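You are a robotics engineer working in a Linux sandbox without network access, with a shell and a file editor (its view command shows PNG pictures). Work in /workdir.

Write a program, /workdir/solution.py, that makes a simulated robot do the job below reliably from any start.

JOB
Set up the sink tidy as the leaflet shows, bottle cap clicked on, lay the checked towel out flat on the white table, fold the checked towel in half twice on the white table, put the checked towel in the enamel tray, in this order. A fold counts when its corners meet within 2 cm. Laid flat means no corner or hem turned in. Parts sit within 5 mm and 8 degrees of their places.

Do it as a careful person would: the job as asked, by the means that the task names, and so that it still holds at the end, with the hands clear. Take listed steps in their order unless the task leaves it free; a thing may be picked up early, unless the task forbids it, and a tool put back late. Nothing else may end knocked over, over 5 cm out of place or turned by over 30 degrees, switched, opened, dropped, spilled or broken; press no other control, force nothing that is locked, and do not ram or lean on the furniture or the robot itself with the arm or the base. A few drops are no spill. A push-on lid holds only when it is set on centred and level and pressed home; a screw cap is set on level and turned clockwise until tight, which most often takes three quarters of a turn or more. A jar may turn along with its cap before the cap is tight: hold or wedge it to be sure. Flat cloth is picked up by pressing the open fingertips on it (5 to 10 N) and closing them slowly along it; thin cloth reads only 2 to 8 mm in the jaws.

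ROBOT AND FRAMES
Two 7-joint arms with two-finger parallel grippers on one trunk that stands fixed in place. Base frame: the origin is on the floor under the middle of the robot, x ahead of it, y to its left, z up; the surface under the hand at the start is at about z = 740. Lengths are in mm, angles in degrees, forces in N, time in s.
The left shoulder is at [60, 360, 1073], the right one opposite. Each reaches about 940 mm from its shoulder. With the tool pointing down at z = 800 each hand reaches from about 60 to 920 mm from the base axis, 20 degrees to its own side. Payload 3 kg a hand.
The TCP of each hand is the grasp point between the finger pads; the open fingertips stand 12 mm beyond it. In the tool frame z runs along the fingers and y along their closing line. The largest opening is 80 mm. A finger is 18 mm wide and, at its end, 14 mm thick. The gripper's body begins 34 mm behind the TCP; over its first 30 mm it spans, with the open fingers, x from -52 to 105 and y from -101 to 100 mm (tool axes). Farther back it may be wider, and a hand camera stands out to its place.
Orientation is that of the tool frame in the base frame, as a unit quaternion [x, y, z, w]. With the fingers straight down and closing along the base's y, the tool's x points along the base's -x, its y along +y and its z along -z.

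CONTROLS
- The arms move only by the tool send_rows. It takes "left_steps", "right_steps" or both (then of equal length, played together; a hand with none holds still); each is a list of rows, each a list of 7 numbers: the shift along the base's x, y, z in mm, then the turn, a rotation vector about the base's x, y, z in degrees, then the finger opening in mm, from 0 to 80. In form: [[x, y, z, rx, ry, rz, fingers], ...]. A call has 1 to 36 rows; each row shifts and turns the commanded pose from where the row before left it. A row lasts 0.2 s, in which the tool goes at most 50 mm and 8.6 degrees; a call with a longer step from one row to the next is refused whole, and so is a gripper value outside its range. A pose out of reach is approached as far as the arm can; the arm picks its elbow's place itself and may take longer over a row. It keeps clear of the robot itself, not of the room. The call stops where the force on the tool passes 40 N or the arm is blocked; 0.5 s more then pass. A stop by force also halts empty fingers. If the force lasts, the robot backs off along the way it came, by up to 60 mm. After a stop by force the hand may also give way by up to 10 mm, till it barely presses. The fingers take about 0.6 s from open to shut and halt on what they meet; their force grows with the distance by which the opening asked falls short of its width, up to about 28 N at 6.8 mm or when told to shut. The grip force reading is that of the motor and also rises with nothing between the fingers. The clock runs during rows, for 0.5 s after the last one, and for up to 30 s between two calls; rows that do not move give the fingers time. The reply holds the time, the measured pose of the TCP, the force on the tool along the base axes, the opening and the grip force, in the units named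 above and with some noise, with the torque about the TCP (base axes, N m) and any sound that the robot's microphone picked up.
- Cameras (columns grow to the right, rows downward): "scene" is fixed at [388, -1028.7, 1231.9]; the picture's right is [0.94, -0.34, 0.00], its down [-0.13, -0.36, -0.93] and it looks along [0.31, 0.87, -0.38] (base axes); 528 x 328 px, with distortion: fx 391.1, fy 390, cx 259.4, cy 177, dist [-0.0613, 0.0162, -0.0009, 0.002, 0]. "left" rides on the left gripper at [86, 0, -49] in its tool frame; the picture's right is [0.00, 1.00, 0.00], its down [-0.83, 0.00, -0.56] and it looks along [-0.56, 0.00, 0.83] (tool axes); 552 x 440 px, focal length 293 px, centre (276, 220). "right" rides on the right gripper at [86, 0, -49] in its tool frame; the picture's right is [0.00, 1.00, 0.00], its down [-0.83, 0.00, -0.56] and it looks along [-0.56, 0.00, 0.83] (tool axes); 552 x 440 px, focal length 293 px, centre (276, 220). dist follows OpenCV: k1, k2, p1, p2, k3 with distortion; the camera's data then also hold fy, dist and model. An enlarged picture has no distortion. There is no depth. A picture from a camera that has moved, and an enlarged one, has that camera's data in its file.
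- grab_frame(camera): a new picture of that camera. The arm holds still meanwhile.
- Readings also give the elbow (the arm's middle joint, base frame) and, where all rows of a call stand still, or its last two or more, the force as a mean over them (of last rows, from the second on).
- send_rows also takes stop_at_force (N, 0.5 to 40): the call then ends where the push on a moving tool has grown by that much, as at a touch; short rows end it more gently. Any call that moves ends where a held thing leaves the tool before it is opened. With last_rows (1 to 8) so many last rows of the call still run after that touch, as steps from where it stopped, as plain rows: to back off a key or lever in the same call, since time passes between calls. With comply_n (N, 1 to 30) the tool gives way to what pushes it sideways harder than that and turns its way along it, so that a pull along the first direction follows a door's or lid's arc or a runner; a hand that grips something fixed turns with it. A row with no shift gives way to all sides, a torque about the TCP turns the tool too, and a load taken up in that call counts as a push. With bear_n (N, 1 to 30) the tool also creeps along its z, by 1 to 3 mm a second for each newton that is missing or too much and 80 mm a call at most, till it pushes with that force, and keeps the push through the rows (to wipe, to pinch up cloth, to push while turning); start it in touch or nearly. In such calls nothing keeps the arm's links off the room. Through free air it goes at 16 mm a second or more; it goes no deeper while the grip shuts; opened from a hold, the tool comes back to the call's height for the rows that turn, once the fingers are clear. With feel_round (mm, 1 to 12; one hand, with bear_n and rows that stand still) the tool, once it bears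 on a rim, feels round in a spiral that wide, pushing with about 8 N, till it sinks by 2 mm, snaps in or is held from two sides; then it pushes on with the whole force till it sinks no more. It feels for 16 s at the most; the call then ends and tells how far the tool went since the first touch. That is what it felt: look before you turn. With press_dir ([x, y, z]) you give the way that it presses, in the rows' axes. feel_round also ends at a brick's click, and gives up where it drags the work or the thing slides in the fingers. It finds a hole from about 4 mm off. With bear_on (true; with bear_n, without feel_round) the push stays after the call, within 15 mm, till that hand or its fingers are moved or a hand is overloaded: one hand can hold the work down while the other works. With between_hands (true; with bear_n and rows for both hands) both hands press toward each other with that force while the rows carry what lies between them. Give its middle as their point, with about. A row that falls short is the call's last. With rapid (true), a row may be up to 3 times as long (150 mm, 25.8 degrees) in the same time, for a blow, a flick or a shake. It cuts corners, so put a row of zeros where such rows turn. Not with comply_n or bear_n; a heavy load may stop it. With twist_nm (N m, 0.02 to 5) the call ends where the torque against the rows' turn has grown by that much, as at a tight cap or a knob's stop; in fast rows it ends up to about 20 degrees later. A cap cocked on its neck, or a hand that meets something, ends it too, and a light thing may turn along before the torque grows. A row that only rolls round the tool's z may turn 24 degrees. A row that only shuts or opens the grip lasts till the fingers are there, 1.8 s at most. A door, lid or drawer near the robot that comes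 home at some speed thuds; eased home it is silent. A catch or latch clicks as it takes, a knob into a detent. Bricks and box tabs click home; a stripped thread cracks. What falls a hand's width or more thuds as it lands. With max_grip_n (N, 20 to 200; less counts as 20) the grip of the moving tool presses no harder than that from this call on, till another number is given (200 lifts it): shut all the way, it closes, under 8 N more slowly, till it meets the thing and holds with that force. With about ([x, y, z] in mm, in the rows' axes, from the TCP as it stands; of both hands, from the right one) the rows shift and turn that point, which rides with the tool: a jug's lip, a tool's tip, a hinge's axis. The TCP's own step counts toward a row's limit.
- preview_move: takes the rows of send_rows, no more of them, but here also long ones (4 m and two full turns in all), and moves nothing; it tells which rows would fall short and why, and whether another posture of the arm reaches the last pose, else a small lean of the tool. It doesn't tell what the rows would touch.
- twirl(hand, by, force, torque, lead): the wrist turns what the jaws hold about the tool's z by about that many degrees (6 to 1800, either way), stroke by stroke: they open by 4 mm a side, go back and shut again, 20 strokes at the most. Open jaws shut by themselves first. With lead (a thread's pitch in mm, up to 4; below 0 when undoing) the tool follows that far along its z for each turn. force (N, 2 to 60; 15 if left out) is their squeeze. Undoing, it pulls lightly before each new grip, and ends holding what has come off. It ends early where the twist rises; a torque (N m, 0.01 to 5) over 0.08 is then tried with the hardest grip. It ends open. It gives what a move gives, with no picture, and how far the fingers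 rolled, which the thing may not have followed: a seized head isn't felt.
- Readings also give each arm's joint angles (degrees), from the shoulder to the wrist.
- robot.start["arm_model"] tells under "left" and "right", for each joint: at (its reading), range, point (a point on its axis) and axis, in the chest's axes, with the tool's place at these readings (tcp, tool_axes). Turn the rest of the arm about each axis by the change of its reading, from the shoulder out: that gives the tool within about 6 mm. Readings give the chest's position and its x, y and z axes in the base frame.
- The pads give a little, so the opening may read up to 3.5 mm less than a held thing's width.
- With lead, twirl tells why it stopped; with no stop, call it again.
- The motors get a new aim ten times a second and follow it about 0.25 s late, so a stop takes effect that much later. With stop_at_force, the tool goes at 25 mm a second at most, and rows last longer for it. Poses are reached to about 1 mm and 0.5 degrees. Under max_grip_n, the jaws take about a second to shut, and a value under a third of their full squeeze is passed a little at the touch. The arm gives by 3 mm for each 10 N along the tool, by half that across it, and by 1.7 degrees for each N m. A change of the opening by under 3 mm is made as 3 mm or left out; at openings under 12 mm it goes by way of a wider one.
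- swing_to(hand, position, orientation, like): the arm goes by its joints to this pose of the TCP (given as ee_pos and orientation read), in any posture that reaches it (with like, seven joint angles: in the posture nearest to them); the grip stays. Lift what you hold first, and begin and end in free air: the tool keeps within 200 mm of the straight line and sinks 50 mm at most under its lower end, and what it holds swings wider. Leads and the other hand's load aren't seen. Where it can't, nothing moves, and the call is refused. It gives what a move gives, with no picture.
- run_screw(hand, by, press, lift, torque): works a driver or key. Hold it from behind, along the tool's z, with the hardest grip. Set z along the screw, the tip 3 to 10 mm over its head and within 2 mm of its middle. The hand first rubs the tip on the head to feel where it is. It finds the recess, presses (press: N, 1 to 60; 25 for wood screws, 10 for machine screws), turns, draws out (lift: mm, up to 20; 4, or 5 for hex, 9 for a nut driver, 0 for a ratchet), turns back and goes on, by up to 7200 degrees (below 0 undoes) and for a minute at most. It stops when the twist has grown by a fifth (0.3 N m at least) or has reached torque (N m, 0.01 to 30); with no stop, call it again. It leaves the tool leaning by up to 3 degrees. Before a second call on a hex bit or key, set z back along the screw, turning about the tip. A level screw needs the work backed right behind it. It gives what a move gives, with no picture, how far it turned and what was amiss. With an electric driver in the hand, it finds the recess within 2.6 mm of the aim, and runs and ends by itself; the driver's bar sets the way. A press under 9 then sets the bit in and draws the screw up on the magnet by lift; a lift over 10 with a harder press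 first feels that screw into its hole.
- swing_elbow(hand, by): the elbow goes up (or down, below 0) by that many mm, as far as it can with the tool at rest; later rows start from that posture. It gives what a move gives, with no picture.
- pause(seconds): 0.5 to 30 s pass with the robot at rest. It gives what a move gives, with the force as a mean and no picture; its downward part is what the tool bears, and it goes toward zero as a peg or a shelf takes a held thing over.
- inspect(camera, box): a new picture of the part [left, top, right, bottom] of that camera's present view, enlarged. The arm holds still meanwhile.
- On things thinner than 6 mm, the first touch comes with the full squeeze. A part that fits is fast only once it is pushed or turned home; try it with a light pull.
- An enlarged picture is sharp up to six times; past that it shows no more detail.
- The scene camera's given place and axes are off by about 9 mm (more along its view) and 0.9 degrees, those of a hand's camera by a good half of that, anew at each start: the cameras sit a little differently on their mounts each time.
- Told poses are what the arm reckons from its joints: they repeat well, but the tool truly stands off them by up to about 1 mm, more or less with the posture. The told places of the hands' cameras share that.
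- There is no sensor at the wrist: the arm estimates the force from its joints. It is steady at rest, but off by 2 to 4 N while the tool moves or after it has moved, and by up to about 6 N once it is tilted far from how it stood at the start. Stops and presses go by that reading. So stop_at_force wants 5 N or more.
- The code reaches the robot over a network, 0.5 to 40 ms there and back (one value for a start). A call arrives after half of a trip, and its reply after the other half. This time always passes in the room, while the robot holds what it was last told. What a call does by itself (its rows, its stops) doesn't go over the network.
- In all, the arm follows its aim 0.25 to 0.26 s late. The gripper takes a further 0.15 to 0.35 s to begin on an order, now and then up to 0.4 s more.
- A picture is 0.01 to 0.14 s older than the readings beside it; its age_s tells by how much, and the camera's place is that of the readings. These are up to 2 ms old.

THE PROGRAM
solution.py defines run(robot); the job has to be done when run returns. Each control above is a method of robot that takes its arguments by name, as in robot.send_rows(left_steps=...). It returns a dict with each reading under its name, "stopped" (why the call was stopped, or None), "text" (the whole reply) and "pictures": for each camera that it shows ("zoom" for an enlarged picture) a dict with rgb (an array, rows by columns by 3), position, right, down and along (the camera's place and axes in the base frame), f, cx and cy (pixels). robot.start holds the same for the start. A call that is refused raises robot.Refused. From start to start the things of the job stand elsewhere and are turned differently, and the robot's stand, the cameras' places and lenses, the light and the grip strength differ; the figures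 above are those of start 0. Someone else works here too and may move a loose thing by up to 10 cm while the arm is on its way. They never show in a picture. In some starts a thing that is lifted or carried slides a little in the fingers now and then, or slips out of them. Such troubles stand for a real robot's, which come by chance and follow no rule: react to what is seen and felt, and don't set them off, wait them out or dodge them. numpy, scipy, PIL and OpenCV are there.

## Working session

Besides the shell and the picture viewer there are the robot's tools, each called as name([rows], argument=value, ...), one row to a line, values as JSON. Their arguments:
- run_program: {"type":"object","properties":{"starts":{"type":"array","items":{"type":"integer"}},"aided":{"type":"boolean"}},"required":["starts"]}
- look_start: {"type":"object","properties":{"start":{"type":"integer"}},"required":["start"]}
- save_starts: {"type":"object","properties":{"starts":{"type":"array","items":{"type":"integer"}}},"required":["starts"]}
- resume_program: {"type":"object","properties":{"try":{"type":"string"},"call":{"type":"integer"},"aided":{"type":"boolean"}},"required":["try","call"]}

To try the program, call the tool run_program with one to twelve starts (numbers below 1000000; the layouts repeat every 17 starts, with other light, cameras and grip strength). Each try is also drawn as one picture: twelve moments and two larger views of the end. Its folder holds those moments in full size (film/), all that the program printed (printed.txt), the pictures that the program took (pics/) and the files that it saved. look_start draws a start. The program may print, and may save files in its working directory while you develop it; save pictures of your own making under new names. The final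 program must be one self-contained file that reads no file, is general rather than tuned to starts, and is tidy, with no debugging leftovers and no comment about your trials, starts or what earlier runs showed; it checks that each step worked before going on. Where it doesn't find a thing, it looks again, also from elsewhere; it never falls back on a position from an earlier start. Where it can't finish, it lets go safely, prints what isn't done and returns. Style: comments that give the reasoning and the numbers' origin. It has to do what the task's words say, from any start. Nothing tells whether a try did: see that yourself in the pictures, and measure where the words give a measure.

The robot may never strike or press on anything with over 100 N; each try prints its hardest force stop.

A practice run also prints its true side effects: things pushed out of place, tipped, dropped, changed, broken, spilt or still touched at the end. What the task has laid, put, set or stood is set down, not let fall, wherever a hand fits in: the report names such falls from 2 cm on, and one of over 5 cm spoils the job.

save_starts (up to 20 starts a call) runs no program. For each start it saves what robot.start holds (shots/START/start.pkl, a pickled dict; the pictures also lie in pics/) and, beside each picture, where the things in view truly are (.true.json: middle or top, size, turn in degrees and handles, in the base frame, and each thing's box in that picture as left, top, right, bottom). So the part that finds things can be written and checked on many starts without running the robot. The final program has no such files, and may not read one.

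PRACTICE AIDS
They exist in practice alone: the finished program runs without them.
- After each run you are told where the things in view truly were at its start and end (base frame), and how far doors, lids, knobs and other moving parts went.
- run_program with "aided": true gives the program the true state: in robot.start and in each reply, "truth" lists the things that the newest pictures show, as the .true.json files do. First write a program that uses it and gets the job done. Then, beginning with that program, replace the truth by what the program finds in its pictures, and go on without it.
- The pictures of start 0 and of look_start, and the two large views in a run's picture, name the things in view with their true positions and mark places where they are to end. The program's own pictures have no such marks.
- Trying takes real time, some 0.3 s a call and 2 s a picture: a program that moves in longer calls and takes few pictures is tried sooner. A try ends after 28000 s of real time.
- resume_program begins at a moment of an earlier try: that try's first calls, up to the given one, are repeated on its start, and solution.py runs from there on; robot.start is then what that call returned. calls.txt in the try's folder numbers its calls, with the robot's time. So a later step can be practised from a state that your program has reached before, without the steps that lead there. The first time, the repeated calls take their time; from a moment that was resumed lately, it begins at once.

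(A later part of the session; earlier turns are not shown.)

```bash
cd /workdir && cat src/g_towel.py
```

```text
SIDES = (('left', 1), ('right', -1))
TOWEL_DEPTH, TOWEL_WIDTH = 354, 515


class Slip(GiveUp):
    """The cloth was not caught, or left the fingers."""


def pair(middle, z, half, turn, step):
    """A leg that puts the hands on either side of a point, with their cameras outward."""
    out = half * heading(turn)
    return {'left': leaned('left', pose(middle + out, z, turn - 180)),
            'right': leaned('right', pose(middle - out, z, turn)), 'step': step}


def stacked(layers):
    """The height of the TCP at which the fingertips first touch so many layers of the cloth."""
    return TABLE + 12 + 1.7 * layers


class Towel:
    """The work on the towel. It is spread with its long sides along the table's front edge, about a line y."""

    def __init__(self, room):
        self.room, self.rig = room, room.rig
        self.near = room.front + 25
        self.hem = max(room.front + 40, 380)  # after the first fold; nearer than 380 the arms meet
        self.line = self.clear_line()
        self.cloth = None

    def clear_line(self):
        """The rightmost line at which the hands, at the towel's right end, stay clear of the tidy and the leaflet."""
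        for line in range(80, 400, 10):
            poses = [leaned('right', pose((x, line - 245), 765, 90)) for x in self.near + np.linspace(30, 335, 13)]
            poses += [pose((self.hem + 84, line - 255), 762, 90, -15), pose((self.hem + 84, line - 215), 770, 0)]
            if clearance(poses, hand_points(60), self.room.others('tray')).min() > 20:
                break
        return line

    def overview(self, middle, tag='', layers=1, distance=470):
        """Looks at the towel from above, and again from where it is best seen if a part was out of the picture."""
        self.rig.grip.update(left=80.0, right=80.0)
        for _ in range(3):
            goals = (viewpoint('left', np.r_[np.clip(middle[0], 490, 700) - nearer, middle[1], TABLE], distance, -180,
                               (22, 14, 30, 6), {}) for nearer in range(0, 300, 30))
            self.room.travel({'right': self.room.park['right'], 'left': next(at for at in goals if at is not None)})
            self.cloth = Cloth(self.room.look('left', tag), 2 * layers)
            report(self, tag)  #D
            if self.cloth.area and self.cloth.whole:
                return self.cloth
            middle = self.cloth.middle if self.cloth.area else middle
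            distance += 30
        if not self.cloth.area:
            raise GiveUp('the towel is not to be seen')
        return self.cloth

    def hover(self, spots, opening):
        self.rig.grip.update({hand: float(opening) for hand in spots})
        goals = {hand: leaned(hand, at_height(at, 880)) for hand, at in spots.items()}
        if not self.room.travel({**self.room.park, **goals}):
            log('   HOVER missed')  #D

    def bear(self, spots, force, layers=1):
        """Lowers the fingertips onto the cloth and presses. The arm gives 1 mm for each 3.3 N and stands within 1 mm
        of where it is told, so the force reading, which is no better, only decides on the last 2 mm."""
        rig = self.rig
        above = lambda z, step: {**{hand: at_height(at, z) for hand, at in spots.items()}, 'step': step}
        rig.move(above(815, 45), above(785, 15), above(stacked(layers) + 12, 8))
        zero = {hand: rig.force(hand)[2] for hand in spots}
        first = stacked(layers) - force / 3.3 + 0.6
        if rig.move(above(stacked(layers) + 2, 5), above(first, 2)):
            rig.move(above(first + 1, 2))
        felt = [[round(float(rig.force(h)[2] - zero[h]), 1) for h in spots]]  #D
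        for _ in range(2):
            weak = [hand for hand in spots if rig.force(hand)[2] - zero[hand] < 0.75 * force]
            if weak:
                rig.shift(weak, (0, 0, -1.1))
                felt.append([round(float(rig.force(h)[2] - zero[h]), 1) for h in spots])  #D
        log('   bear', force, felt, [round(float(rig.aim[h][2]), 1) for h in spots])  #D

    def rise(self, hands, first=(0, 0, 0)):
        rig = self.rig
        rig.move(rig.shifted(hands, first, 8), rig.shifted(hands, np.add(first, (0, 0, 30)), 15),
                 rig.shifted(hands, np.add(first, (0, 0, 130))))

    def holds(self, hands):
        return all(self.rig.width(hand) > 0.9 for hand in hands)

    def carry(self, *legs, **options):
        if self.rig.move(*legs, **options) or not self.holds([hand for hand in HANDS if hand in legs[0]]):
            raise Slip('the towel left the fingers')

    def pinch(self, spots, opening, force):
        """Both hands pinch up an edge. One that comes up empty tries again a little farther in."""
        rig = self.rig
        self.hover(spots, opening)
        for attempt in range(3):
            self.bear(spots, force + 2 * attempt)
            rig.jaws(list(spots), 0, max_grip_n=20)
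            rig.shift(list(spots), (0, 0, 20), 10, max_grip_n=200)
            log('   held', [rig.width(h) for h in HANDS])  #D
            spots = {hand: at + np.r_[5 * unit(self.cloth.middle - at[:2]), 0, 0, 0, 0]
                     for hand, at in spots.items() if not self.holds([hand])}
            if not spots:
                return
            rig.jaws(list(spots), opening)
        raise Slip('the towel could not be pinched up')

    def drag(self, strokes, force=4.5):
        """Shut fingertips press on the cloth and slide it; strokes gives each hand's start, way and best yaw."""
        starts, ends = {}, {}
        for hand, (start, way, yaw) in strokes.items():
            def merit(turn):
                poses = np.array([leaned(hand, pose(xy, stacked(0), yaw + turn)) for xy in (start, start + way)])
                clear = clearance(poses, hand_points(0), self.room.things).min()
                return min(clear, 15) - abs(turn) / 30 - 99 * sum(not in_reach(hand, at) for at in poses)

            yaw += max(range(-90, 91, 15), key=merit)
            poses = [leaned(hand, pose(xy, stacked(0), yaw)) for xy in (start, start + way)]
            lean = max(poses, key=lambda at: np.abs(at[4:]).sum())  # a lean that changed would change the push
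            starts[hand], ends[hand] = (np.r_[at[:4], lean[4:]] for at in poses)
        self.hover(starts, 0)
        self.bear(starts, force)
        self.rig.move({**{hand: at_height(ends[hand], self.rig.aim[hand][2]) for hand in starts}, 'step': 12})
        self.rise(list(starts))

    def corner_spots(self):
        """Pinches on the short sides, 26 mm from the far corners, that close along those sides."""
        spots = {}
        for hand, side in SIDES:
            corner = self.cloth.corner(1, side)
            along = self.cloth.side_from(corner, -self.cloth.ahead)
            yaw = wrap(bearing(along) + side * 90, -side * 90)
            spots[hand] = pose(self.cloth.spot_along(corner + 26 * along, -heading(yaw), 40), stacked(0), yaw)
        return spots

    def draw_near(self):
        """Pulls the towel along its pleats until upright fingers reach its far corners, clear of the things."""
        cloth, spots = self.cloth, self.corner_spots()

        def fits(way):
            moved = {hand: at - np.r_[way * cloth.ahead, 0, 0, 0, 0] for hand, at in spots.items()}
            return (all(in_reach(hand, at + np.r_[6, np.zeros(5)]) for hand, at in moved.items())
                    and clearance(list(moved.values()), hand_points(40), self.room.things).min() > 12)

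        way = next((way for way in range(0, 200, 10) if fits(way)), 200)
        if not way:
            return
        way += 10
        hem = (cloth.corner(-1, 1) + cloth.corner(-1, -1)) / 2
        spot = hem + max(60, self.room.front + 25 + way - hem[0]) * cloth.ahead
        at = lambda xy, z, step: {'right': leaned('right', pose(xy, z, cloth.turn)), 'step': step}
        self.hover({'right': at(spot, 760, 0)['right']}, 70)
        self.rig.move(at(spot, 810, 45), at(spot, 761, 13))
        self.rig.jaws(['right'], 0, max_grip_n=20)
        self.rig.move(at(spot - way * cloth.ahead, 766, 15))
        self.rig.jaws(['right'], 60, max_grip_n=200)
        self.rise(['right'])
        self.overview(cloth.middle - way * cloth.ahead, 'nearer')

    def draw_out(self):
        """Pulls the far left corner sideways out of the pleats, so that a pinch there takes one layer only."""
        cloth = self.cloth
        corner = cloth.corner(1, 1)
        if np.linalg.norm(corner - cloth.corner(1, -1)) < 280:
            way = 95 * heading(max(cloth.turn, 0) + 98)
            self.drag({'left': (corner - 12 * cloth.ahead - 6 * cloth.left, way, cloth.turn - 90)}, 5)
            self.overview(cloth.middle + way / 2, 'drawn')

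    def spread(self):
        """Lifts the towel by its far corners, pulls it taut, and draws it up over the table's front edge."""
        rig = self.rig
        spots = self.corner_spots()
        self.pinch(spots, 40, 7)
        half = max(170, np.linalg.norm(spots['left'][:2] - spots['right'][:2]) / 2 - 10)
        both = lambda x, z, step: pair(np.array([x, self.line]), z, half, 90, step)
        self.carry(rig.shifted(HANDS, (-20, 0, 50), 20), both(560, 1120, 30))
        half = max(210, half - 10)
        self.carry(both(560, 1120, 12), stop_at_force=10)
        pulls = []
        while half < 255 and not (pulls and pulls[-1] > min(pulls) + 3):
            half += 6
            self.carry(both(560, 1120, 6))
            pulls.append((rig.force('right')[1] - rig.force('left')[1]) / 2)
        log('   stretch', half, np.round(pulls, 1).tolist())  #D
        half -= 5
        edge, end = self.room.front - 15, self.near + TOWEL_DEPTH - 21
        self.carry(both(edge, 1110, 25), both(edge, 1030, 20), both(end - 100, 825, 22), both(end - 30, 785, 12),
                   both(end, 771, 8))
        rig.jaws(HANDS, 70, max_grip_n=20)
        self.rise(HANDS)
        self.overview((self.near + 215, self.line), 'spread')

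    def smooth(self):
        """Slides the towel toward the robot until its near hem hangs over the edge, and back. What is turned under
        clings to the table and rolls out behind."""
        cloth = self.cloth
        way = min(cloth.corner(-1, side)[0] for _, side in SIDES) - self.room.front + 60
        self.drag({hand: (cloth.spot_along(cloth.corner(-1, side) + 85 * cloth.ahead, side * cloth.left, 20, 16),
                          -way * cloth.ahead + 5 * side * cloth.left, -side * 90) for hand, side in SIDES})
        cloth = self.overview(cloth.middle - [way, 0], 'hung')
        far = self.near + TOWEL_DEPTH
        self.drag({hand: (cloth.corner(1, side) - 13 * cloth.ahead - 14 * side * cloth.left,
                          np.array([far - cloth.corner(1, side)[0], 8 * side]), 0) for hand, side in SIDES})
        self.overview((self.near + TOWEL_DEPTH / 2, cloth.middle[1]), 'smooth')

    def lies_flat(self):
        """A corner or hem that stays turned in shortens a side by 30 mm or more; a wrinkle hides whole checks."""
        cloth = self.cloth
        corners = np.array([cloth.corner(*signs) for signs in ((-1, -1), (1, -1), (1, 1), (-1, 1))])
        sides = np.linalg.norm(corners - np.roll(corners, -1, axis=0), axis=1)
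        log('   flat?', sides.round().tolist(), len(cloth.squares), cloth.area)  #D
        return (np.abs(sides + 4 - [TOWEL_DEPTH, TOWEL_WIDTH] * 2).max() < 13 and len(cloth.squares) >= 90
                and cloth.area > 0.95 * TOWEL_DEPTH * TOWEL_WIDTH)

    def lay_flat(self):
        for _ in range(2):
            self.draw_near()
            self.draw_out()
            self.spread()
            for _ in range(2):
                self.smooth()
                if self.lies_flat():
                    return
        raise GiveUp('the towel does not lie flat')

    def fold_first(self):
        """Lifted by the middles of its short sides, the towel hangs in two equal halves. It is wiped over the table's
        front edge, which presses them together, and laid down with the fold on the far side."""
        cloth, rig = self.cloth, self.rig
        ends = {hand: (cloth.corner(1, side) + cloth.corner(-1, side)) / 2 for hand, side in SIDES}
        across = unit(ends['left'] - ends['right'])
        ends = {hand: cloth.spot_along(ends[hand], side * across, 50) for hand, side in SIDES}
        middle, turn = (ends['left'] + ends['right']) / 2, bearing(across)
        half = np.linalg.norm(ends['left'] - middle)
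        self.pinch({hand: pair(middle, stacked(0), half, turn, 0)[hand] for hand in HANDS}, 50, 9)
        both = lambda x, z, step: pair(np.array([x, self.line]), z, half, 90, step)
        front = self.room.front
        self.carry(pair(middle, 830, half, turn, 15), pair(middle, 950, half, turn, 20), both(front - 25, 950, 20))
        self.carry(both(front - 25, 880, 15), both(front + 80, 850, 15), both(self.hem + 115, 790, 15),
                   both(self.hem + 155, 768, 8), both(self.hem + 155, 763, 4))
        rig.jaws(HANDS, 24)
        self.rise(HANDS, (18, 0, 4))
        self.overview((self.hem + 90, self.line), 'fold1', 2)

    def strip(self):
        """Of the folded towel: the middle of its right end, the directions away and to the left, and its length."""
        cloth = self.cloth
        hems = [cloth.corner(-1, side) for side in (-1, 1)]
        left = unit(hems[1] - hems[0])
        ahead = np.array([left[1], -left[0]])
        ends = [hem + 84 * ahead for hem in hems]
        ends = [end + cloth.edge(end, side * left) * side * left for end, side in zip(ends, (-1, 1))]
        return ends[0], ahead, left, (ends[1] - ends[0]) @ left

    def fold_second(self):
        """The left hand carries the strip's left end over to the right one. The inner finger pins both layers
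        while the outer one gathers them, so the pinch lies a known 62 mm from the end; that much is left lying
        backward as a flap, which the right hand strokes open."""
        rig = self.rig
        start, ahead, left, length = self.strip()
        log('   strip', start, round(bearing(ahead), 1), length)  #D
        flap, opening = 62, V['wide']
        at = lambda s, z, step, aside=0: {'left': leaned('left', pose(start + s * left + aside * ahead, z, bearing(ahead))), 'step': step}
        spot = {'left': at(length - flap + opening / 2, stacked(0), 0)['left']}
        self.hover(spot, opening)
        self.bear(spot, 12, 2)
        rig.jaws_one_sided('left', 0, -left, 6)
        T(self, 'shut')  #D
        radius = (length - 2 * flap + V['more']) / 2
        self.carry(*[at(length - flap - radius * (1 - np.cos(k)), 752 + 19 * k / np.pi + 0.92 * radius * np.sin(k), 24, V['aside'] * k / np.pi)
                     for k in np.linspace(0, np.pi, 25)[1:]])
        T(self, 'placed')  #D
        rig.jaws_one_sided('left', 40, left, 10)
        rig.shift(['left'], (0, 0, 130), 30)
        T(self, 'opened')  #D
        pin = {'left': pose(start + 238 * left, stacked(0), bearing(left) - 180, -15)}
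        over = lambda s, z, step: {'right': pose(start + s * left, z, bearing(left), -15 * np.clip(s / 100, 0, 1)), 'step': step}
        self.hover({**pin, 'right': over(20, 0, 0)['right']}, 70)
        self.bear(pin, 6, 4)
        for _ in range(2):
            rig.move(over(100, 795, 30), over(100, V['low'], 12), over(5, V['low'], 10), over(0, 800, 15))
            T(self, 'stroked', 'right')  #D
        self.rise(HANDS)
        self.overview(start + 128 * left, 'fold2', 4, 360)
        return start, ahead, left

    def slide_tray(self, *places):
        """The left hand takes the tray by the middle of a long rim and slides it through the places."""
        rig, tray = self.rig, self.room.things['tray']
        grip = lambda place, z, step: {'left': leaned('left', pose(place[:2] + 116 * heading(place[3]), z, place[3] + 90)), 'step': step}
        self.hover({'left': grip(tray, 767, 0)['left']}, 24)
        rig.move(grip(tray, 800, 45), grip(tray, 767, 17))
        rig.jaws(['left'], 0, max_grip_n=200)
        log('   rim', rig.width('left'))  #D
        rig.move(*[grip(place, 767, 22) for place in places])
        rig.jaws(['left'], 24)
        rig.shift(['left'], (0, 0, 130))
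        self.room.things['tray'] = places[-1].copy()
        tray_truth(self)  #D

    def make_room(self):
        tray = self.room.things['tray']
        right = to_base(tray, grid([-116, 116], [-158, 158], [0]))[:, 1].min()
        if right < self.line + 290:
            self.slide_tray(tray + np.r_[0, self.line + 295 - right, 0, 0, 0, 0])

    def load(self, start, ahead, left):
        """Lifted high, the layers would fan apart. So the tray is brought alongside, and the towel is taken by its
        last fold and drawn in low over the rim."""
        rig, cloth = self.rig, self.cloth
        length = 250 + cloth.edge(start + 250 * left, left)
        beside = lambda gap: np.r_[start + (length + gap + 158) * left, TABLE, bearing(ahead), 0, 0]
        self.slide_tray(beside(90), beside(V['gap']))
        tray = self.room.things['tray']
        at = lambda xy, z, step: {'left': leaned('left', pose(xy, z, bearing(ahead))), 'step': step}
        inner, opening = V['tube']
        hold = start + (length - inner) * left
        spot = {'left': at(hold + opening / 2 * left, stacked(0), 0)['left']}
        self.hover(spot, opening)
        self.bear(spot, 8, 4)
        rig.jaws_one_sided('left', 0, -left, 6)
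        T(self, 'tube')  #D
        end = tray[:2] + (length / 2 - inner + 8) * left
        self.carry(at(hold + 5 * left, 790, 10), at(hold + 25 * left, V['high'], 10), at(end - 60 * left, V['high'], 16),
                   at(end, 776, 10))
        T(self, 'dragged')  #D
        rig.jaws(['left'], 30)
        self.rise(['left'], (*(12 * left), 4))
        self.overview(tray[:2], 'loaded', 5, 380)
```

run_program(starts=[0,1,4,5,7,8,9,10,11,13,14,16], aided=true)

```text
start 0: the program ran to its end; ended at 392 s after 170 calls; force stops 0; side effects: none; picture: runs/046_start0/film.png
truly, at the start (base frame, mm): sink tidy middle [501.0, -283.0, 756.0], turned 154.0 degrees; dish sponge middle [700.0, -323.0, 769.0], turned -46.0 degrees; brush cup middle [405.0, -141.0, 773.0], turned -103.0 degrees; pot brush middle [437.0, -440.0, 790.0], turned 97.0 degrees; soap bottle middle [525.0, -425.0, 797.0], turned -146.0 degrees; bottle cap middle [484.0, -151.0, 753.0], turned 22.0 degrees; checked towel middle [543.0, 118.0, 753.0], its own corners [[408.0, -19.0, 741.0], [729.0, 38.0, 741.0], [683.0, 244.0, 741.0], [356.0, 197.0, 741.0]], 39% lying open; white table top [675.0, 70.0, 740.0], turned 90.0 degrees; towel tray top [580.0, 492.0, 744.0], turned -73.0 degrees; sink tidy leaflet middle [865.0, -258.0, 873.0], turned -86.0 degrees; enamel tray middle [580.0, 492.0, 754.0], turned -73.0 degrees
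truly, at the end (base frame, mm): sink tidy middle [501.0, -283.0, 756.0], turned 154.0 degrees; dish sponge middle [700.0, -323.0, 769.0], turned -46.0 degrees; brush cup middle [405.0, -141.0, 773.0], turned -103.0 degrees; pot brush middle [437.0, -440.0, 790.0], turned 97.0 degrees; soap bottle middle [525.0, -425.0, 797.0], turned -146.0 degrees; bottle cap middle [484.0, -151.0, 753.0], turned 22.0 degrees; checked towel middle [476.0, 445.0, 750.0], its own corners [[375.0, 209.0, 743.0], [380.0, 202.0, 741.0], [449.0, 679.0, 745.0], [449.0, 682.0, 746.0]], 46% lying open; white table top [675.0, 70.0, 740.0], turned 90.0 degrees; towel tray top [481.0, 525.0, 744.0], turned -3.0 degrees; enamel tray middle [481.0, 525.0, 754.0], turned -3.0 degrees
flat [354, 516, 352, 512] 746.0; True F1 [-3  5] [5 5]; 
A105 [8.4, 3.4, 3.4] top [  9   2 -13] 824 back [[66, -31, 0], [50, -18, -2]] 
D45 [3.0, 3.0, 3.0] top [11  7 -3] 766 back [[-58, -98, 0], [-41, -97, 0]] 
FOLD A84 1 [3.0, 3.0] fold2 284 [[-5, 6], [27, 268], [37, 282]]; loaded 485 [[-5, 7], [69, 477], [69, 480]]; loaded 485 [[-5, 7], [69, 477], [69, 480]];

start 1: the program ran to its end; ended at 410 s after 184 calls; force stops 3, the hardest at 48 N; side effects: none; picture: runs/046_start1/film.png
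truly, at the start (base frame, mm): sink tidy middle [646.0, -353.0, 756.0], turned 104.0 degrees; dish sponge middle [804.0, -208.0, 769.0], turned 76.0 degrees; brush cup middle [484.0, -126.0, 773.0], turned 142.0 degrees; pot brush middle [471.0, -431.0, 790.0], turned -110.0 degrees; soap bottle middle [797.0, -317.0, 797.0], turned 29.0 degrees; bottle cap middle [691.0, -201.0, 753.0], turned 121.0 degrees; checked towel middle [659.0, 128.0, 753.0], its own corners [[506.0, 11.0, 741.0], [832.0, 25.0, 741.0], [812.0, 240.0, 743.0], [484.0, 232.0, 741.0]], 39% lying open; white table top [775.0, 70.0, 740.0], turned 90.0 degrees; towel tray top [650.0, 488.0, 744.0], turned -78.0 degrees; enamel tray middle [650.0, 488.0, 754.0], turned -78.0 degrees
truly, at the end (base frame, mm): sink tidy middle [646.0, -353.0, 756.0], turned 104.0 degrees; dish sponge middle [804.0, -208.0, 769.0], turned 76.0 degrees; brush cup middle [484.0, -126.0, 773.0], turned 142.0 degrees; pot brush middle [471.0, -431.0, 790.0], turned -110.0 degrees; soap bottle middle [797.0, -317.0, 797.0], turned 29.0 degrees; bottle cap middle [691.0, -201.0, 753.0], turned 121.0 degrees; checked towel middle [521.0, 130.0, 748.0], its own corners [[451.0, 28.0, 743.0], [452.0, 4.0, 741.0], [471.0, 263.0, 759.0], [525.0, 123.0, 775.0]], 23% lying open; white table top [775.0, 70.0, 740.0], turned 90.0 degrees; enamel tray middle [622.0, 528.0, 754.0], turned -77.0 degrees
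flat [354, 431, 243, 425] 777.0; False F1 [  0 -22] [-40  43]; 
B105 [7.0, 6.5, 6.5] top [ 52  47 -66] 894 back [[8, 11, -47], [1, 8, -3]] 
E45 [3.6, 3.4, 3.4] top [  6  37 -37] 859 back [[46, -25, -1], [7, 23, -7]] 
FOLD A84 2 [5.5, 5.5] fold2 260 [[-1, 24], [15, 259], [72, 120]]; GAVE UP the towel left the fingers

start 4: the program ran to its end; ended at 373 s after 163 calls; force stops 2, the hardest at 48 N; side effects: none; picture: runs/046_start4/film.png
truly, at the start (base frame, mm): sink tidy middle [568.0, -382.0, 756.0], turned -89.0 degrees; dish sponge middle [447.0, -419.0, 769.0], turned 113.0 degrees; brush cup middle [608.0, -208.0, 773.0], turned 59.0 degrees; pot brush middle [591.0, -505.0, 790.0], turned 111.0 degrees; soap bottle middle [777.0, -445.0, 797.0], turned -57.0 degrees; bottle cap middle [786.0, -341.0, 753.0], turned 35.0 degrees; checked towel middle [617.0, 6.0, 753.0], its own corners [[466.0, -114.0, 741.0], [791.0, -97.0, 741.0], [768.0, 119.0, 743.0], [440.0, 108.0, 741.0]], 40% lying open; white table top [775.0, 20.0, 740.0], turned 90.0 degrees; towel tray top [621.0, 330.0, 744.0], turned -92.0 degrees; enamel tray middle [621.0, 330.0, 754.0], turned -92.0 degrees
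truly, at the end (base frame, mm): sink tidy middle [568.0, -382.0, 756.0], turned -89.0 degrees; dish sponge middle [447.0, -419.0, 769.0], turned 113.0 degrees; brush cup middle [608.0, -208.0, 773.0], turned 59.0 degrees; pot brush middle [591.0, -505.0, 790.0], turned 111.0 degrees; soap bottle middle [777.0, -445.0, 797.0], turned -57.0 degrees; bottle cap middle [786.0, -341.0, 753.0], turned 35.0 degrees; checked towel middle [514.0, -57.0, 747.0], its own corners [[456.0, -171.0, 743.0], [452.0, -166.0, 741.0], [445.0, -130.0, 772.0], [437.0, -142.0, 766.0]], 22% lying open; white table top [775.0, 20.0, 740.0], turned 90.0 degrees; towel tray top [634.0, 471.0, 744.0], turned -85.0 degrees; enamel tray middle [634.0, 471.0, 754.0], turned -85.0 degrees
flat [355, 517, 354, 512] 743.0; True F1 [-3  6] [4 7]; 
C105 [5.9, 3.5, 3.5] top [ 23  -2 -13] 880 back [[-2, -8, 0], [-4, -6, 0]] 
F45 [3.5, 3.5, 3.5] top [-1 -8  4] 908 back [[2, 60, 0], [6, 66, 0]] 
FOLD B84 1 [2.4, 2.4] fold2 51 [[4, -5], [-7, 36], [-15, 24]]; GAVE UP the towel left the fingers

start 5: the program ran to its end; ended at 405 s after 177 calls; force stops 0; side effects: none; picture: runs/046_start5/film.png
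truly, at the start (base frame, mm): sink tidy middle [578.0, -408.0, 756.0], turned -125.0 degrees; dish sponge middle [714.0, -125.0, 769.0], turned -78.0 degrees; brush cup middle [398.0, -261.0, 773.0], turned -160.0 degrees; pot brush middle [499.0, -164.0, 790.0], turned -48.0 degrees; soap bottle middle [594.0, -224.0, 797.0], turned 150.0 degrees; bottle cap middle [346.0, -396.0, 753.0], turned 93.0 degrees; checked towel middle [568.0, 117.0, 753.0], its own corners [[387.0, 52.0, 741.0], [702.0, -34.0, 741.0], [747.0, 177.0, 747.0], [433.0, 268.0, 741.0]], 39% lying open; white table top [675.0, 70.0, 740.0], turned 90.0 degrees; towel tray top [567.0, 452.0, 744.0], turned -97.0 degrees; enamel tray middle [567.0, 452.0, 754.0], turned -97.0 degrees; sink tidy leaflet middle [869.0, -265.0, 873.0], turned -87.0 degrees
truly, at the end (base frame, mm): sink tidy middle [578.0, -408.0, 756.0], turned -125.0 degrees; dish sponge middle [714.0, -125.0, 769.0], turned -78.0 degrees; brush cup middle [398.0, -261.0, 773.0], turned -160.0 degrees; pot brush middle [499.0, -164.0, 790.0], turned -48.0 degrees; soap bottle middle [594.0, -224.0, 797.0], turned 150.0 degrees; bottle cap middle [346.0, -396.0, 753.0], turned 93.0 degrees; checked towel middle [476.0, 337.0, 754.0], its own corners [[378.0, 128.0, 743.0], [376.0, 132.0, 741.0], [441.0, 318.0, 745.0], [434.0, 530.0, 745.0]], 37% lying open; white table top [675.0, 70.0, 740.0], turned 90.0 degrees; towel tray top [487.0, 442.0, 744.0], turned -3.0 degrees; enamel tray middle [487.0, 442.0, 754.0], turned -3.0 degrees
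flat [354, 517, 354, 514] 744.0; True F1 [-2  3] [3 6]; 
D105 [11.5, 3.3, 3.3] top [-12  11 -20] 853 back [[52, -81, 0], [33, -64, -1]] 
A45 [5.2, 3.3, 3.3] top [  8 -27 -21] 787 back [[-38, -94, 0], [-9, -71, 0]] 
FOLD A84 2 [8.1, 6.7] fold2 203 [[3, -3], [1, 122], [42, 196]]; loaded 406 [[2, -4], [65, 186], [58, 398]];

start 7: the program ran to its end; ended at 375 s after 163 calls; force stops 0; side effects: none; picture: runs/046_start7/film.png
truly, at the start (base frame, mm): sink tidy middle [502.0, -379.0, 756.0], turned -31.0 degrees; dish sponge middle [674.0, -426.0, 769.0], turned 11.0 degrees; brush cup middle [532.0, -203.0, 773.0], turned -119.0 degrees; pot brush middle [433.0, -514.0, 790.0], turned 130.0 degrees; soap bottle middle [699.0, -209.0, 797.0], turned -104.0 degrees; bottle cap middle [743.0, -335.0, 753.0], turned -171.0 degrees; checked towel middle [579.0, 33.0, 753.0], its own corners [[400.0, -35.0, 741.0], [715.0, -116.0, 741.0], [758.0, 95.0, 746.0], [443.0, 183.0, 741.0]], 39% lying open; white table top [725.0, 20.0, 740.0], turned 90.0 degrees; towel tray top [568.0, 336.0, 744.0], turned -77.0 degrees; enamel tray middle [568.0, 336.0, 754.0], turned -77.0 degrees
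truly, at the end (base frame, mm): sink tidy middle [502.0, -379.0, 756.0], turned -31.0 degrees; dish sponge middle [674.0, -426.0, 769.0], turned 11.0 degrees; brush cup middle [532.0, -203.0, 773.0], turned -119.0 degrees; pot brush middle [433.0, -514.0, 790.0], turned 130.0 degrees; soap bottle middle [699.0, -209.0, 797.0], turned -104.0 degrees; bottle cap middle [743.0, -335.0, 753.0], turned -171.0 degrees; checked towel middle [478.0, 51.0, 748.0], its own corners [[404.0, -45.0, 743.0], [402.0, -40.0, 741.0], [401.0, 7.0, 758.0], [410.0, 45.0, 750.0]], 21% lying open; white table top [725.0, 20.0, 740.0], turned 90.0 degrees; towel tray top [497.0, 432.0, 744.0], turned -1.0 degrees; enamel tray middle [497.0, 432.0, 754.0], turned -1.0 degrees
flat [353, 517, 353, 513] 746.0; True F1 [-2  4] [2 6]; 
E105 [4.6, 4.3, 4.3] top [-1 -1 -9] 834 back [[25, -26, 1], [22, 36, -1]] 
B45 [7.6, 3.5, 3.5] top [  0 -18 -10] 836 back [[-20, 28, -1], [-6, 2, 0]] 
FOLD A84 1 [13.0, 6.5] fold2 90 [[2, -5], [-1, 47], [8, 85]]; GAVE UP the towel left the fingers

start 8: the program ran to its end; ended at 378 s after 172 calls; force stops 0; side effects: none; picture: runs/046_start8/film.png
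truly, at the start (base frame, mm): sink tidy middle [617.0, -421.0, 756.0], turned -65.0 degrees; dish sponge middle [449.0, -502.0, 769.0], turned -77.0 degrees; brush cup middle [755.0, -194.0, 773.0], turned 9.0 degrees; pot brush middle [554.0, -262.0, 790.0], turned 135.0 degrees; soap bottle middle [860.0, -477.0, 797.0], turned -78.0 degrees; bottle cap middle [667.0, -173.0, 753.0], turned -171.0 degrees; checked towel middle [640.0, 93.0, 753.0], its own corners [[465.0, 13.0, 741.0], [785.0, -46.0, 741.0], [815.0, 166.0, 743.0], [493.0, 235.0, 741.0]], 39% lying open; white table top [775.0, 20.0, 740.0], turned 90.0 degrees; towel tray top [657.0, 356.0, 744.0], turned -101.0 degrees; enamel tray middle [657.0, 356.0, 754.0], turned -101.0 degrees
truly, at the end (base frame, mm): sink tidy middle [617.0, -421.0, 756.0], turned -65.0 degrees; dish sponge middle [449.0, -502.0, 769.0], turned -77.0 degrees; brush cup middle [755.0, -194.0, 773.0], turned 9.0 degrees; pot brush middle [554.0, -262.0, 790.0], turned 135.0 degrees; soap bottle middle [860.0, -477.0, 797.0], turned -78.0 degrees; bottle cap middle [667.0, -173.0, 753.0], turned -171.0 degrees; checked towel middle [510.0, 126.0, 748.0], its own corners [[450.0, 34.0, 743.0], [448.0, 37.0, 741.0], [390.0, 114.0, 749.0], [465.0, 218.0, 756.0]], 20% lying open; white table top [775.0, 20.0, 740.0], turned 90.0 degrees; towel tray top [566.0, 476.0, 744.0], turned -5.0 degrees; enamel tray middle [566.0, 476.0, 754.0], turned -5.0 degrees
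flat [356, 516, 352, 513] 745.0; False F1 [-4  6] [4 7]; 
F105 [7.8, 7.5, 7.5] top [  9  -5 -12] 906 back [[63, -24, 0], [4, 11, -1]] 
C45 [11.0, 10.7, 10.7] top [  0  56 -81] 833 back [[-38, -107, 3], [31, -40, 0]] 
FOLD B84 2 [4.6, 4.4] fold2 186 [[2, -3], [-58, 77], [17, 182]]; GAVE UP the towel left the fingers

start 9: the program ran to its end; ended at 355 s after 157 calls; force stops 3, the hardest at 40 N; side effects: none; picture: runs/046_start9/film.png
truly, at the start (base frame, mm): sink tidy middle [607.0, -199.0, 756.0], turned 22.0 degrees; dish sponge middle [711.0, -361.0, 769.0], turned 92.0 degrees; brush cup middle [454.0, -204.0, 773.0], turned 21.0 degrees; pot brush middle [613.0, -357.0, 790.0], turned 174.0 degrees; soap bottle middle [570.0, -459.0, 797.0], turned 115.0 degrees; bottle cap middle [339.0, -458.0, 753.0], turned 97.0 degrees; checked towel middle [565.0, 65.0, 753.0], its own corners [[374.0, 39.0, 741.0], [664.0, -111.0, 741.0], [754.0, 87.0, 743.0], [465.0, 242.0, 741.0]], 39% lying open; white table top [675.0, 20.0, 740.0], turned 90.0 degrees; towel tray top [630.0, 354.0, 744.0], turned -98.0 degrees; sink tidy leaflet middle [891.0, -318.0, 873.0], turned -80.0 degrees; enamel tray middle [630.0, 354.0, 754.0], turned -98.0 degrees
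truly, at the end (base frame, mm): sink tidy middle [607.0, -199.0, 756.0], turned 22.0 degrees; dish sponge middle [711.0, -361.0, 769.0], turned 92.0 degrees; brush cup middle [454.0, -204.0, 773.0], turned 21.0 degrees; pot brush middle [613.0, -357.0, 790.0], turned 174.0 degrees; soap bottle middle [570.0, -459.0, 797.0], turned 115.0 degrees; bottle cap middle [339.0, -458.0, 753.0], turned 97.0 degrees; checked towel middle [442.0, 26.0, 746.0], its own corners [[376.0, -51.0, 742.0], [375.0, -51.0, 741.0], [341.0, -95.0, 758.0], [328.0, -94.0, 741.0]], 29% lying open; white table top [675.0, 20.0, 740.0], turned 90.0 degrees; towel tray top [493.0, 388.0, 744.0], turned -4.0 degrees; enamel tray middle [493.0, 388.0, 754.0], turned -4.0 degrees
flat [355, 517, 352, 511] 746.0; True F1 [-2  5] [2 7]; 
B105 [5.9, 3.6, 3.6] top [ -9 -26 -50] 906 back [[57, -7, 0], [7, 8, -1]] 
E45 [5.3, 5.0, 5.0] top [ 18 -27   0] 854 back [[1, 15, 0], [5, 33, 0]] 
FOLD A70 1 [6.7, 6.2] fold2 64 [[1, 0], [-34, -44], [-47, -43]]; GAVE UP the towel left the fingers

start 10: the program ran to its end; ended at 417 s after 185 calls; force stops 1, the hardest at 41 N; side effects: none; picture: runs/046_start10/film.png
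truly, at the start (base frame, mm): sink tidy middle [581.0, -275.0, 756.0], turned 75.0 degrees; dish sponge middle [733.0, -298.0, 769.0], turned -147.0 degrees; brush cup middle [833.0, -188.0, 773.0], turned 158.0 degrees; pot brush middle [667.0, -513.0, 790.0], turned 166.0 degrees; soap bottle middle [564.0, -446.0, 797.0], turned -83.0 degrees; bottle cap middle [598.0, -522.0, 753.0], turned 57.0 degrees; checked towel middle [678.0, 27.0, 753.0], its own corners [[527.0, -92.0, 741.0], [852.0, -75.0, 741.0], [831.0, 138.0, 742.0], [501.0, 128.0, 741.0]], 40% lying open; white table top [825.0, 20.0, 740.0], turned 90.0 degrees; towel tray top [690.0, 390.0, 744.0], turned -78.0 degrees; enamel tray middle [690.0, 390.0, 754.0], turned -78.0 degrees
truly, at the end (base frame, mm): sink tidy middle [581.0, -275.0, 756.0], turned 75.0 degrees; dish sponge middle [733.0, -298.0, 769.0], turned -147.0 degrees; brush cup middle [833.0, -188.0, 773.0], turned 158.0 degrees; pot brush middle [667.0, -513.0, 790.0], turned 166.0 degrees; soap bottle middle [564.0, -446.0, 797.0], turned -83.0 degrees; bottle cap middle [598.0, -522.0, 753.0], turned 57.0 degrees; checked towel middle [610.0, 352.0, 759.0], its own corners [[573.0, 256.0, 743.0], [567.0, 259.0, 741.0], [600.0, 343.0, 780.0], [556.0, 368.0, 779.0]], 22% lying open; white table top [825.0, 20.0, 740.0], turned 90.0 degrees; towel tray top [666.0, 515.0, 744.0], turned -53.0 degrees; enamel tray middle [666.0, 515.0, 754.0], turned -53.0 degrees
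flat [355, 516, 354, 514] 744.0; False F1 [-4  5] [4 5]; 
C105 [10.2, 3.8, 3.8] top [ 23 -10 -27] 865 back [[53, 3, 0], [20, 21, -1]] 
F45 [7.7, 2.9, 2.9] top [  43   46 -179] 920 back [[28, -83, 0], [2, 8, 0]] 
FOLD A70 2 [8.3, 7.7] fold2 124 [[3, -5], [52, 81], [21, 117]]; loaded 119 [[6, -3], [33, 84], [-11, 109]];

start 11: the program ran to its end; ended at 389 s after 173 calls; force stops 1, the hardest at 40 N; side effects: none; picture: runs/046_start11/film.png
truly, at the start (base frame, mm): sink tidy middle [556.0, -380.0, 756.0], turned -90.0 degrees; dish sponge middle [619.0, -236.0, 769.0], turned 80.0 degrees; brush cup middle [526.0, -233.0, 773.0], turned -110.0 degrees; pot brush middle [516.0, -545.0, 790.0], turned 99.0 degrees; soap bottle middle [441.0, -412.0, 797.0], turned 74.0 degrees; bottle cap middle [587.0, -508.0, 753.0], turned -112.0 degrees; checked towel middle [628.0, 12.0, 753.0], its own corners [[480.0, -111.0, 741.0], [805.0, -85.0, 741.0], [780.0, 127.0, 742.0], [449.0, 109.0, 741.0]], 40% lying open; white table top [725.0, 20.0, 740.0], turned 90.0 degrees; towel tray top [669.0, 431.0, 744.0], turned -73.0 degrees; sink tidy leaflet middle [900.0, -331.0, 873.0], turned -83.0 degrees
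truly, at the end (base frame, mm): sink tidy middle [556.0, -380.0, 756.0], turned -90.0 degrees; dish sponge middle [619.0, -236.0, 769.0], turned 80.0 degrees; brush cup middle [526.0, -233.0, 773.0], turned -110.0 degrees; pot brush middle [516.0, -545.0, 790.0], turned 99.0 degrees; soap bottle middle [441.0, -412.0, 797.0], turned 74.0 degrees; bottle cap middle [587.0, -508.0, 753.0], turned -112.0 degrees; checked towel middle [475.0, -101.0, 750.0], its own corners [[385.0, -185.0, 760.0], [395.0, -172.0, 751.0], [399.0, -129.0, 761.0], [408.0, -51.0, 748.0]], 20% lying open; white table top [725.0, 20.0, 740.0], turned 90.0 degrees; towel tray top [491.0, 389.0, 744.0], turned 0.0 degrees; enamel tray middle [491.0, 389.0, 754.0], turned 0.0 degrees
flat [339, 500, 353, 513] 746.0; False F1 [ 7 15] [2 5]; 
D105 [3.4, 3.4, 3.4] top [ 12 -14 -22] 850 back [[61, -20, 4], [5, 22, -1]] 
A45 [3.4, 3.4, 3.4] top [ 13 -13 -12] 842 back [[-59, -56, -1], [12, -3, 0]] 
FOLD B70 1 [8.7, 6.8] fold2 136 [[-10, -13], [4, 43], [13, 121]]; fold2 136 [[-10, -13], [4, 43], [13, 121]]; GAVE UP the towel left the fingers

start 13: the program ran to its end; ended at 405 s after 190 calls; force stops 0; side effects: none; picture: runs/046_start13/film.png
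truly, at the start (base frame, mm): sink tidy middle [422.0, -391.0, 756.0], turned -86.0 degrees; dish sponge middle [534.0, -273.0, 769.0], turned -12.0 degrees; brush cup middle [565.0, -406.0, 773.0], turned 86.0 degrees; pot brush middle [330.0, -244.0, 790.0], turned -163.0 degrees; soap bottle middle [418.0, -130.0, 797.0], turned 108.0 degrees; bottle cap middle [294.0, -412.0, 753.0], turned -124.0 degrees; checked towel middle [533.0, 79.0, 753.0], its own corners [[353.0, 10.0, 741.0], [668.0, -71.0, 741.0], [711.0, 141.0, 742.0], [395.0, 227.0, 741.0]], 39% lying open; white table top [625.0, 70.0, 740.0], turned 90.0 degrees; towel tray top [564.0, 404.0, 744.0], turned -69.0 degrees; enamel tray middle [564.0, 404.0, 754.0], turned -69.0 degrees; sink tidy leaflet middle [820.0, -266.0, 873.0], turned -98.0 degrees
truly, at the end (base frame, mm): sink tidy middle [422.0, -391.0, 756.0], turned -86.0 degrees; dish sponge middle [534.0, -273.0, 769.0], turned -12.0 degrees; brush cup middle [565.0, -406.0, 773.0], turned 86.0 degrees; pot brush middle [330.0, -244.0, 790.0], turned -163.0 degrees; soap bottle middle [418.0, -130.0, 797.0], turned 108.0 degrees; bottle cap middle [294.0, -412.0, 753.0], turned -124.0 degrees; checked towel middle [475.0, 428.0, 751.0], its own corners [[400.0, 354.0, 745.0], [431.0, 349.0, 745.0], [381.0, 300.0, 749.0], [371.0, 282.0, 741.0]], 31% lying open; white table top [625.0, 70.0, 740.0], turned 90.0 degrees; towel tray top [494.0, 483.0, 744.0], turned -3.0 degrees; enamel tray middle [494.0, 483.0, 754.0], turned -3.0 degrees; sink tidy leaflet middle [820.0, -266.0, 873.0], turned -98.0 degrees
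flat [353, 516, 354, 511] 745.0; flat [353, 516, 354, 511] 745.0; flat [353, 516, 354, 511] 745.0; False F1 [30 -6] [ 2 -5]; 
E105 [7.0, 3.1, 3.1] top [ 23  -8 -13] 835 back [[46, -49, 0], [10, 6, -2]] 
B45 [7.0, 6.5, 6.5] top [ 38 -30  34] 862 back [[-1, -3, 22], [1, 14, 1]] 
FOLD A70 2 [6.2, 6.2] fold2 98 [[-32, 7], [-12, 40], [-17, 96]]; loaded 90 [[-31, 5], [-50, -49], [-60, -67]]; loaded 90 [[-31, 5], [-50, -49], [-60, -67]];

start 14: the program ran to its end; ended at 400 s after 176 calls; force stops 1, the hardest at 40 N; side effects: none; picture: runs/046_start14/film.png
truly, at the start (base frame, mm): sink tidy middle [651.0, -427.0, 756.0], turned 88.0 degrees; dish sponge middle [656.0, -252.0, 769.0], turned -161.0 degrees; brush cup middle [525.0, -396.0, 773.0], turned -123.0 degrees; pot brush middle [445.0, -340.0, 790.0], turned 96.0 degrees; soap bottle middle [630.0, -565.0, 797.0], turned -135.0 degrees; bottle cap middle [550.0, -255.0, 753.0], turned -83.0 degrees; checked towel middle [630.0, 1.0, 753.0], its own corners [[511.0, -150.0, 741.0], [823.0, -58.0, 741.0], [753.0, 145.0, 742.0], [435.0, 59.0, 741.0]], 40% lying open; white table top [725.0, -30.0, 740.0], turned 90.0 degrees; towel tray top [629.0, 381.0, 744.0], turned -83.0 degrees
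truly, at the end (base frame, mm): sink tidy middle [651.0, -427.0, 756.0], turned 88.0 degrees; dish sponge middle [656.0, -252.0, 769.0], turned -161.0 degrees; brush cup middle [525.0, -396.0, 773.0], turned -123.0 degrees; pot brush middle [445.0, -340.0, 790.0], turned 96.0 degrees; soap bottle middle [630.0, -565.0, 797.0], turned -135.0 degrees; bottle cap middle [550.0, -255.0, 753.0], turned -83.0 degrees; checked towel middle [487.0, -66.0, 748.0], its own corners [[396.0, -136.0, 742.0], [394.0, -132.0, 741.0], [415.0, -90.0, 748.0], [423.0, -69.0, 747.0]], 22% lying open; white table top [725.0, -30.0, 740.0], turned 90.0 degrees; enamel tray middle [635.0, 597.0, 754.0], turned -87.0 degrees
flat [354, 517, 353, 513] 745.0; True F1 [-3  5] [2 6]; 
F105 [3.6, 3.6, 3.6] top [11  3 -7] 909 back [[75, -14, 0], [59, -9, 0]] 
C45 [6.2, 3.4, 3.4] top [ 3  6 -8] 824 back [[-38, -24, 0], [-33, -3, 2]] 
FOLD A70 1 [7.0, 3.4] fold2 72 [[2, -4], [21, 42], [29, 63]]; GAVE UP the towel left the fingers

start 16: the program ran to its end; ended at 388 s after 169 calls; force stops 1, the hardest at 40 N; side effects: none; picture: runs/046_start16/film.png
truly, at the start (base frame, mm): sink tidy middle [671.0, -328.0, 756.0], turned -47.0 degrees; dish sponge middle [568.0, -133.0, 769.0], turned 110.0 degrees; brush cup middle [370.0, -210.0, 773.0], turned -44.0 degrees; pot brush middle [488.0, -375.0, 790.0], turned 40.0 degrees; soap bottle middle [521.0, -234.0, 797.0], turned 51.0 degrees; bottle cap middle [484.0, -457.0, 753.0], turned 135.0 degrees; checked towel middle [516.0, 81.0, 750.0], its own corners [[394.0, -72.0, 741.0], [709.0, 12.0, 741.0], [646.0, 216.0, 741.0], [323.0, 137.0, 741.0]], 44% lying open; white table top [675.0, 70.0, 740.0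], turned 90.0 degrees; towel tray top [510.0, 395.0, 744.0], turned -101.0 degrees; enamel tray middle [510.0, 395.0, 754.0], turned -101.0 degrees; sink tidy leaflet middle [910.0, -220.0, 873.0], turned -90.0 degrees
truly, at the end (base frame, mm): sink tidy middle [671.0, -328.0, 756.0], turned -47.0 degrees; dish sponge middle [568.0, -133.0, 769.0], turned 110.0 degrees; brush cup middle [370.0, -210.0, 773.0], turned -44.0 degrees; pot brush middle [488.0, -375.0, 790.0], turned 40.0 degrees; soap bottle middle [521.0, -234.0, 797.0], turned 51.0 degrees; bottle cap middle [484.0, -457.0, 753.0], turned 135.0 degrees; checked towel middle [475.0, 460.0, 750.0], its own corners [[401.0, 380.0, 746.0], [401.0, 380.0, 745.0], [384.0, 318.0, 775.0], [388.0, 302.0, 767.0]], 30% lying open; white table top [675.0, 70.0, 740.0], turned 90.0 degrees; towel tray top [483.0, 486.0, 744.0], turned -4.0 degrees; enamel tray middle [483.0, 486.0, 754.0], turned -4.0 degrees
flat [353, 512, 353, 514] 750.0; False F1 [-1 11] [22 14]; 
A105 [5.5, 3.1, 3.1] top [ 5 -9 -6] 819 back [[22, 11, 0], [41, 16, 0]] 
D45 [5.5, 2.9, 2.9] top [ 19   4 -22] 843 back [[-22, -89, 0], [-10, -2, 0]] 
FOLD B70 2 [7.4, 6.7] fold2 17 [[2, -10], [-14, -7], [-9, -3]]; loaded 82 [[0, 0], [-17, -62], [-13, -78]];
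```

```bash
cd /workdir && ls runs/046_start0 runs/046_start0/pics | head -80 && cat runs/046_start16/printed.txt | head -50; cat dev/res.sh; cat src/z_dbg.py
```

```text
runs/046_start0:
001_survey.pkl
002_survey.pkl
003_survey.pkl
004_survey.pkl
005_tray_orbit.pkl
006_tray_orbit.pkl
007_tray_orbit.pkl
009_pleated.pkl
010_drawn.pkl
011_spread.pkl
012_hung.pkl
013_smooth.pkl
014_fold1.pkl
015_topA.pkl
016_backA.pkl
017_topD.pkl
018_backD.pkl
019_strip.pkl
020_placed.pkl
021_opened.pkl
022_stroked.pkl
023_stroked.pkl
024_stroked.pkl
025_fold2.pkl
027_tube.pkl
028_dragged.pkl
029_loaded.pkl
030_loaded.pkl
calls.txt
film
film.png
log.txt
pics
printed.txt
solution.py

runs/046_start0/pics:
000_left.json
000_left.png
000_right.json
000_right.png
000_scene.json
000_scene.png
002_right.json
002_right.png
003_left.json
003_left.png
005_right.json
005_right.png
006_left.json
006_left.png
010_left.json
010_left.png
013_left.json
013_left.png
015_left.json
015_left.png
024_left.json
024_left.png
027_left.json
027_left.png
039_left.json
039_left.png
076_left.json
076_left.png
087_left.json
087_left.png
099_left.json
099_left.png
115_left.json
115_left.png
126_left.json
126_left.png
132_left.json
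132_left.png
142_left.json
142_left.png
148_left.json
148_left.png
flat [353, 512, 353, 514] 750.0; False F1 [-1 11] [22 14]; 
A105 [5.5, 3.1, 3.1] top [ 5 -9 -6] 819 back [[22, 11, 0], [41, 16, 0]] 
D45 [5.5, 2.9, 2.9] top [ 19   4 -22] 843 back [[-22, -89, 0], [-10, -2, 0]] 
FOLD B70 2 [7.4, 6.7] fold2 17 [[2, -10], [-14, -7], [-9, -3]]; loaded 82 [[0, 0], [-17, -62], [-13, -78]]; #!/bin/sh
grep -E "STOP|SHORT|refused" runs/$1_start*/log.txt | sed 's/runs.\(...\)_start//; s/.log.txt//' | cut -c1-${2:-170}
import pickle
NAMES = {'tidy': 'sink tidy', 'sponge': 'dish sponge', 'cup': 'brush cup', 'brush': 'pot brush', 'bottle': 'soap bottle', 'cap': 'bottle cap', 'tray': 'enamel tray', 'leaflet': 'sink tidy leaflet'}
def log(*a):
    with open('log.txt', 'a') as f: print(*a, file=f)
class Dbg:
    n = 0
TRUTH = {}; W = {}
def keep(rig, picture, name):
    Dbg.n += 1
    truth(rig)
    if name: pickle.dump({'pic': picture, 'truth': rig.state.get('truth'), 'state': {k: v for k, v in rig.state.items() if k not in ('pictures', 'arm_model')}}, open(f'{Dbg.n:03d}_{name}.pkl', 'wb'))
def snap(rig, cam, name=''):
    keep(rig, rig.call('grab_frame', camera=cam)['pictures'][cam], name)
def truth(rig):
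    TRUTH.update({t['name']: t for t in rig.state.get('truth') or []})
    for k, n in NAMES.items():
        if n in TRUTH:
            t = TRUTH[n]; p = np.array([*t['centre'][:2], t['foot_top_z'][0], t['yaw'], 0, 0], float)
            if k == 'leaflet': p[:2] -= 96 * heading(p[3] + 90)
            W[k] = p
    return TRUTH
def tw(rig, tag=''):
    t = truth(rig).get('checked towel')
    if not t: log(f"  [{rig.state['time_s']:.0f}] {tag}"); return None
    c = np.array(t['own_corners'])
    log(f"  [{rig.state['time_s']:.0f}] towel {tag}", c.round().astype(int).tolist(), t['top_z'], t['lies_open'], 'sides', sides(c), 'spread', spread4(c), 'w', rig.width('left'), rig.width('right'))
    return c
def sides(t): return [round(np.linalg.norm(t[i] - t[i - 1])) for i in (1, 2, 3, 0)]
def spread4(t): return round(max(np.linalg.norm(a - b) for a in t for b in t))
def T(self, tag, cam='left'):
    if TRUTH: snap(self.rig, cam, tag); tw(self.rig, tag)
def report(self, tag):
    t = tw(self.rig, tag); c = self.cloth
    if c.area: log('   cloth', c.area, len(c.squares), c.whole, c.size.round(), round(c.turn), [c.corner(*s).astype(int).tolist() for s in ((-1, -1), (1, -1), (1, 1), (-1, 1))])
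    if t is None: return
    if tag == 'smooth': print('flat', sides(t), TRUTH['checked towel']['top_z'], end='; ')
    if tag == 'fold1': print('F1', (t[1] - t[0])[:2].astype(int), (t[2] - t[3])[:2].astype(int), end='; ')
    if tag in ('fold2', 'loaded', 'end'): print(tag, spread4(t), (t - t[1])[[0, 2, 3], :2].astype(int).tolist(), end='; ')
def tray_truth(self):
    if TRUTH: snap(self.rig, 'left'); log('   tray', W['tray'].round().tolist(), self.room.things['tray'].round().tolist())
def say(rig, tag, hands=HANDS):
    log(f"[{rig.state['time_s']:.0f}] {tag}:", '; '.join(f"{h[0]} p={rig.measured(h)[:3].round(1).tolist()} F={rig.force(h).tolist()} w={rig.width(h)}" for h in hands))
```

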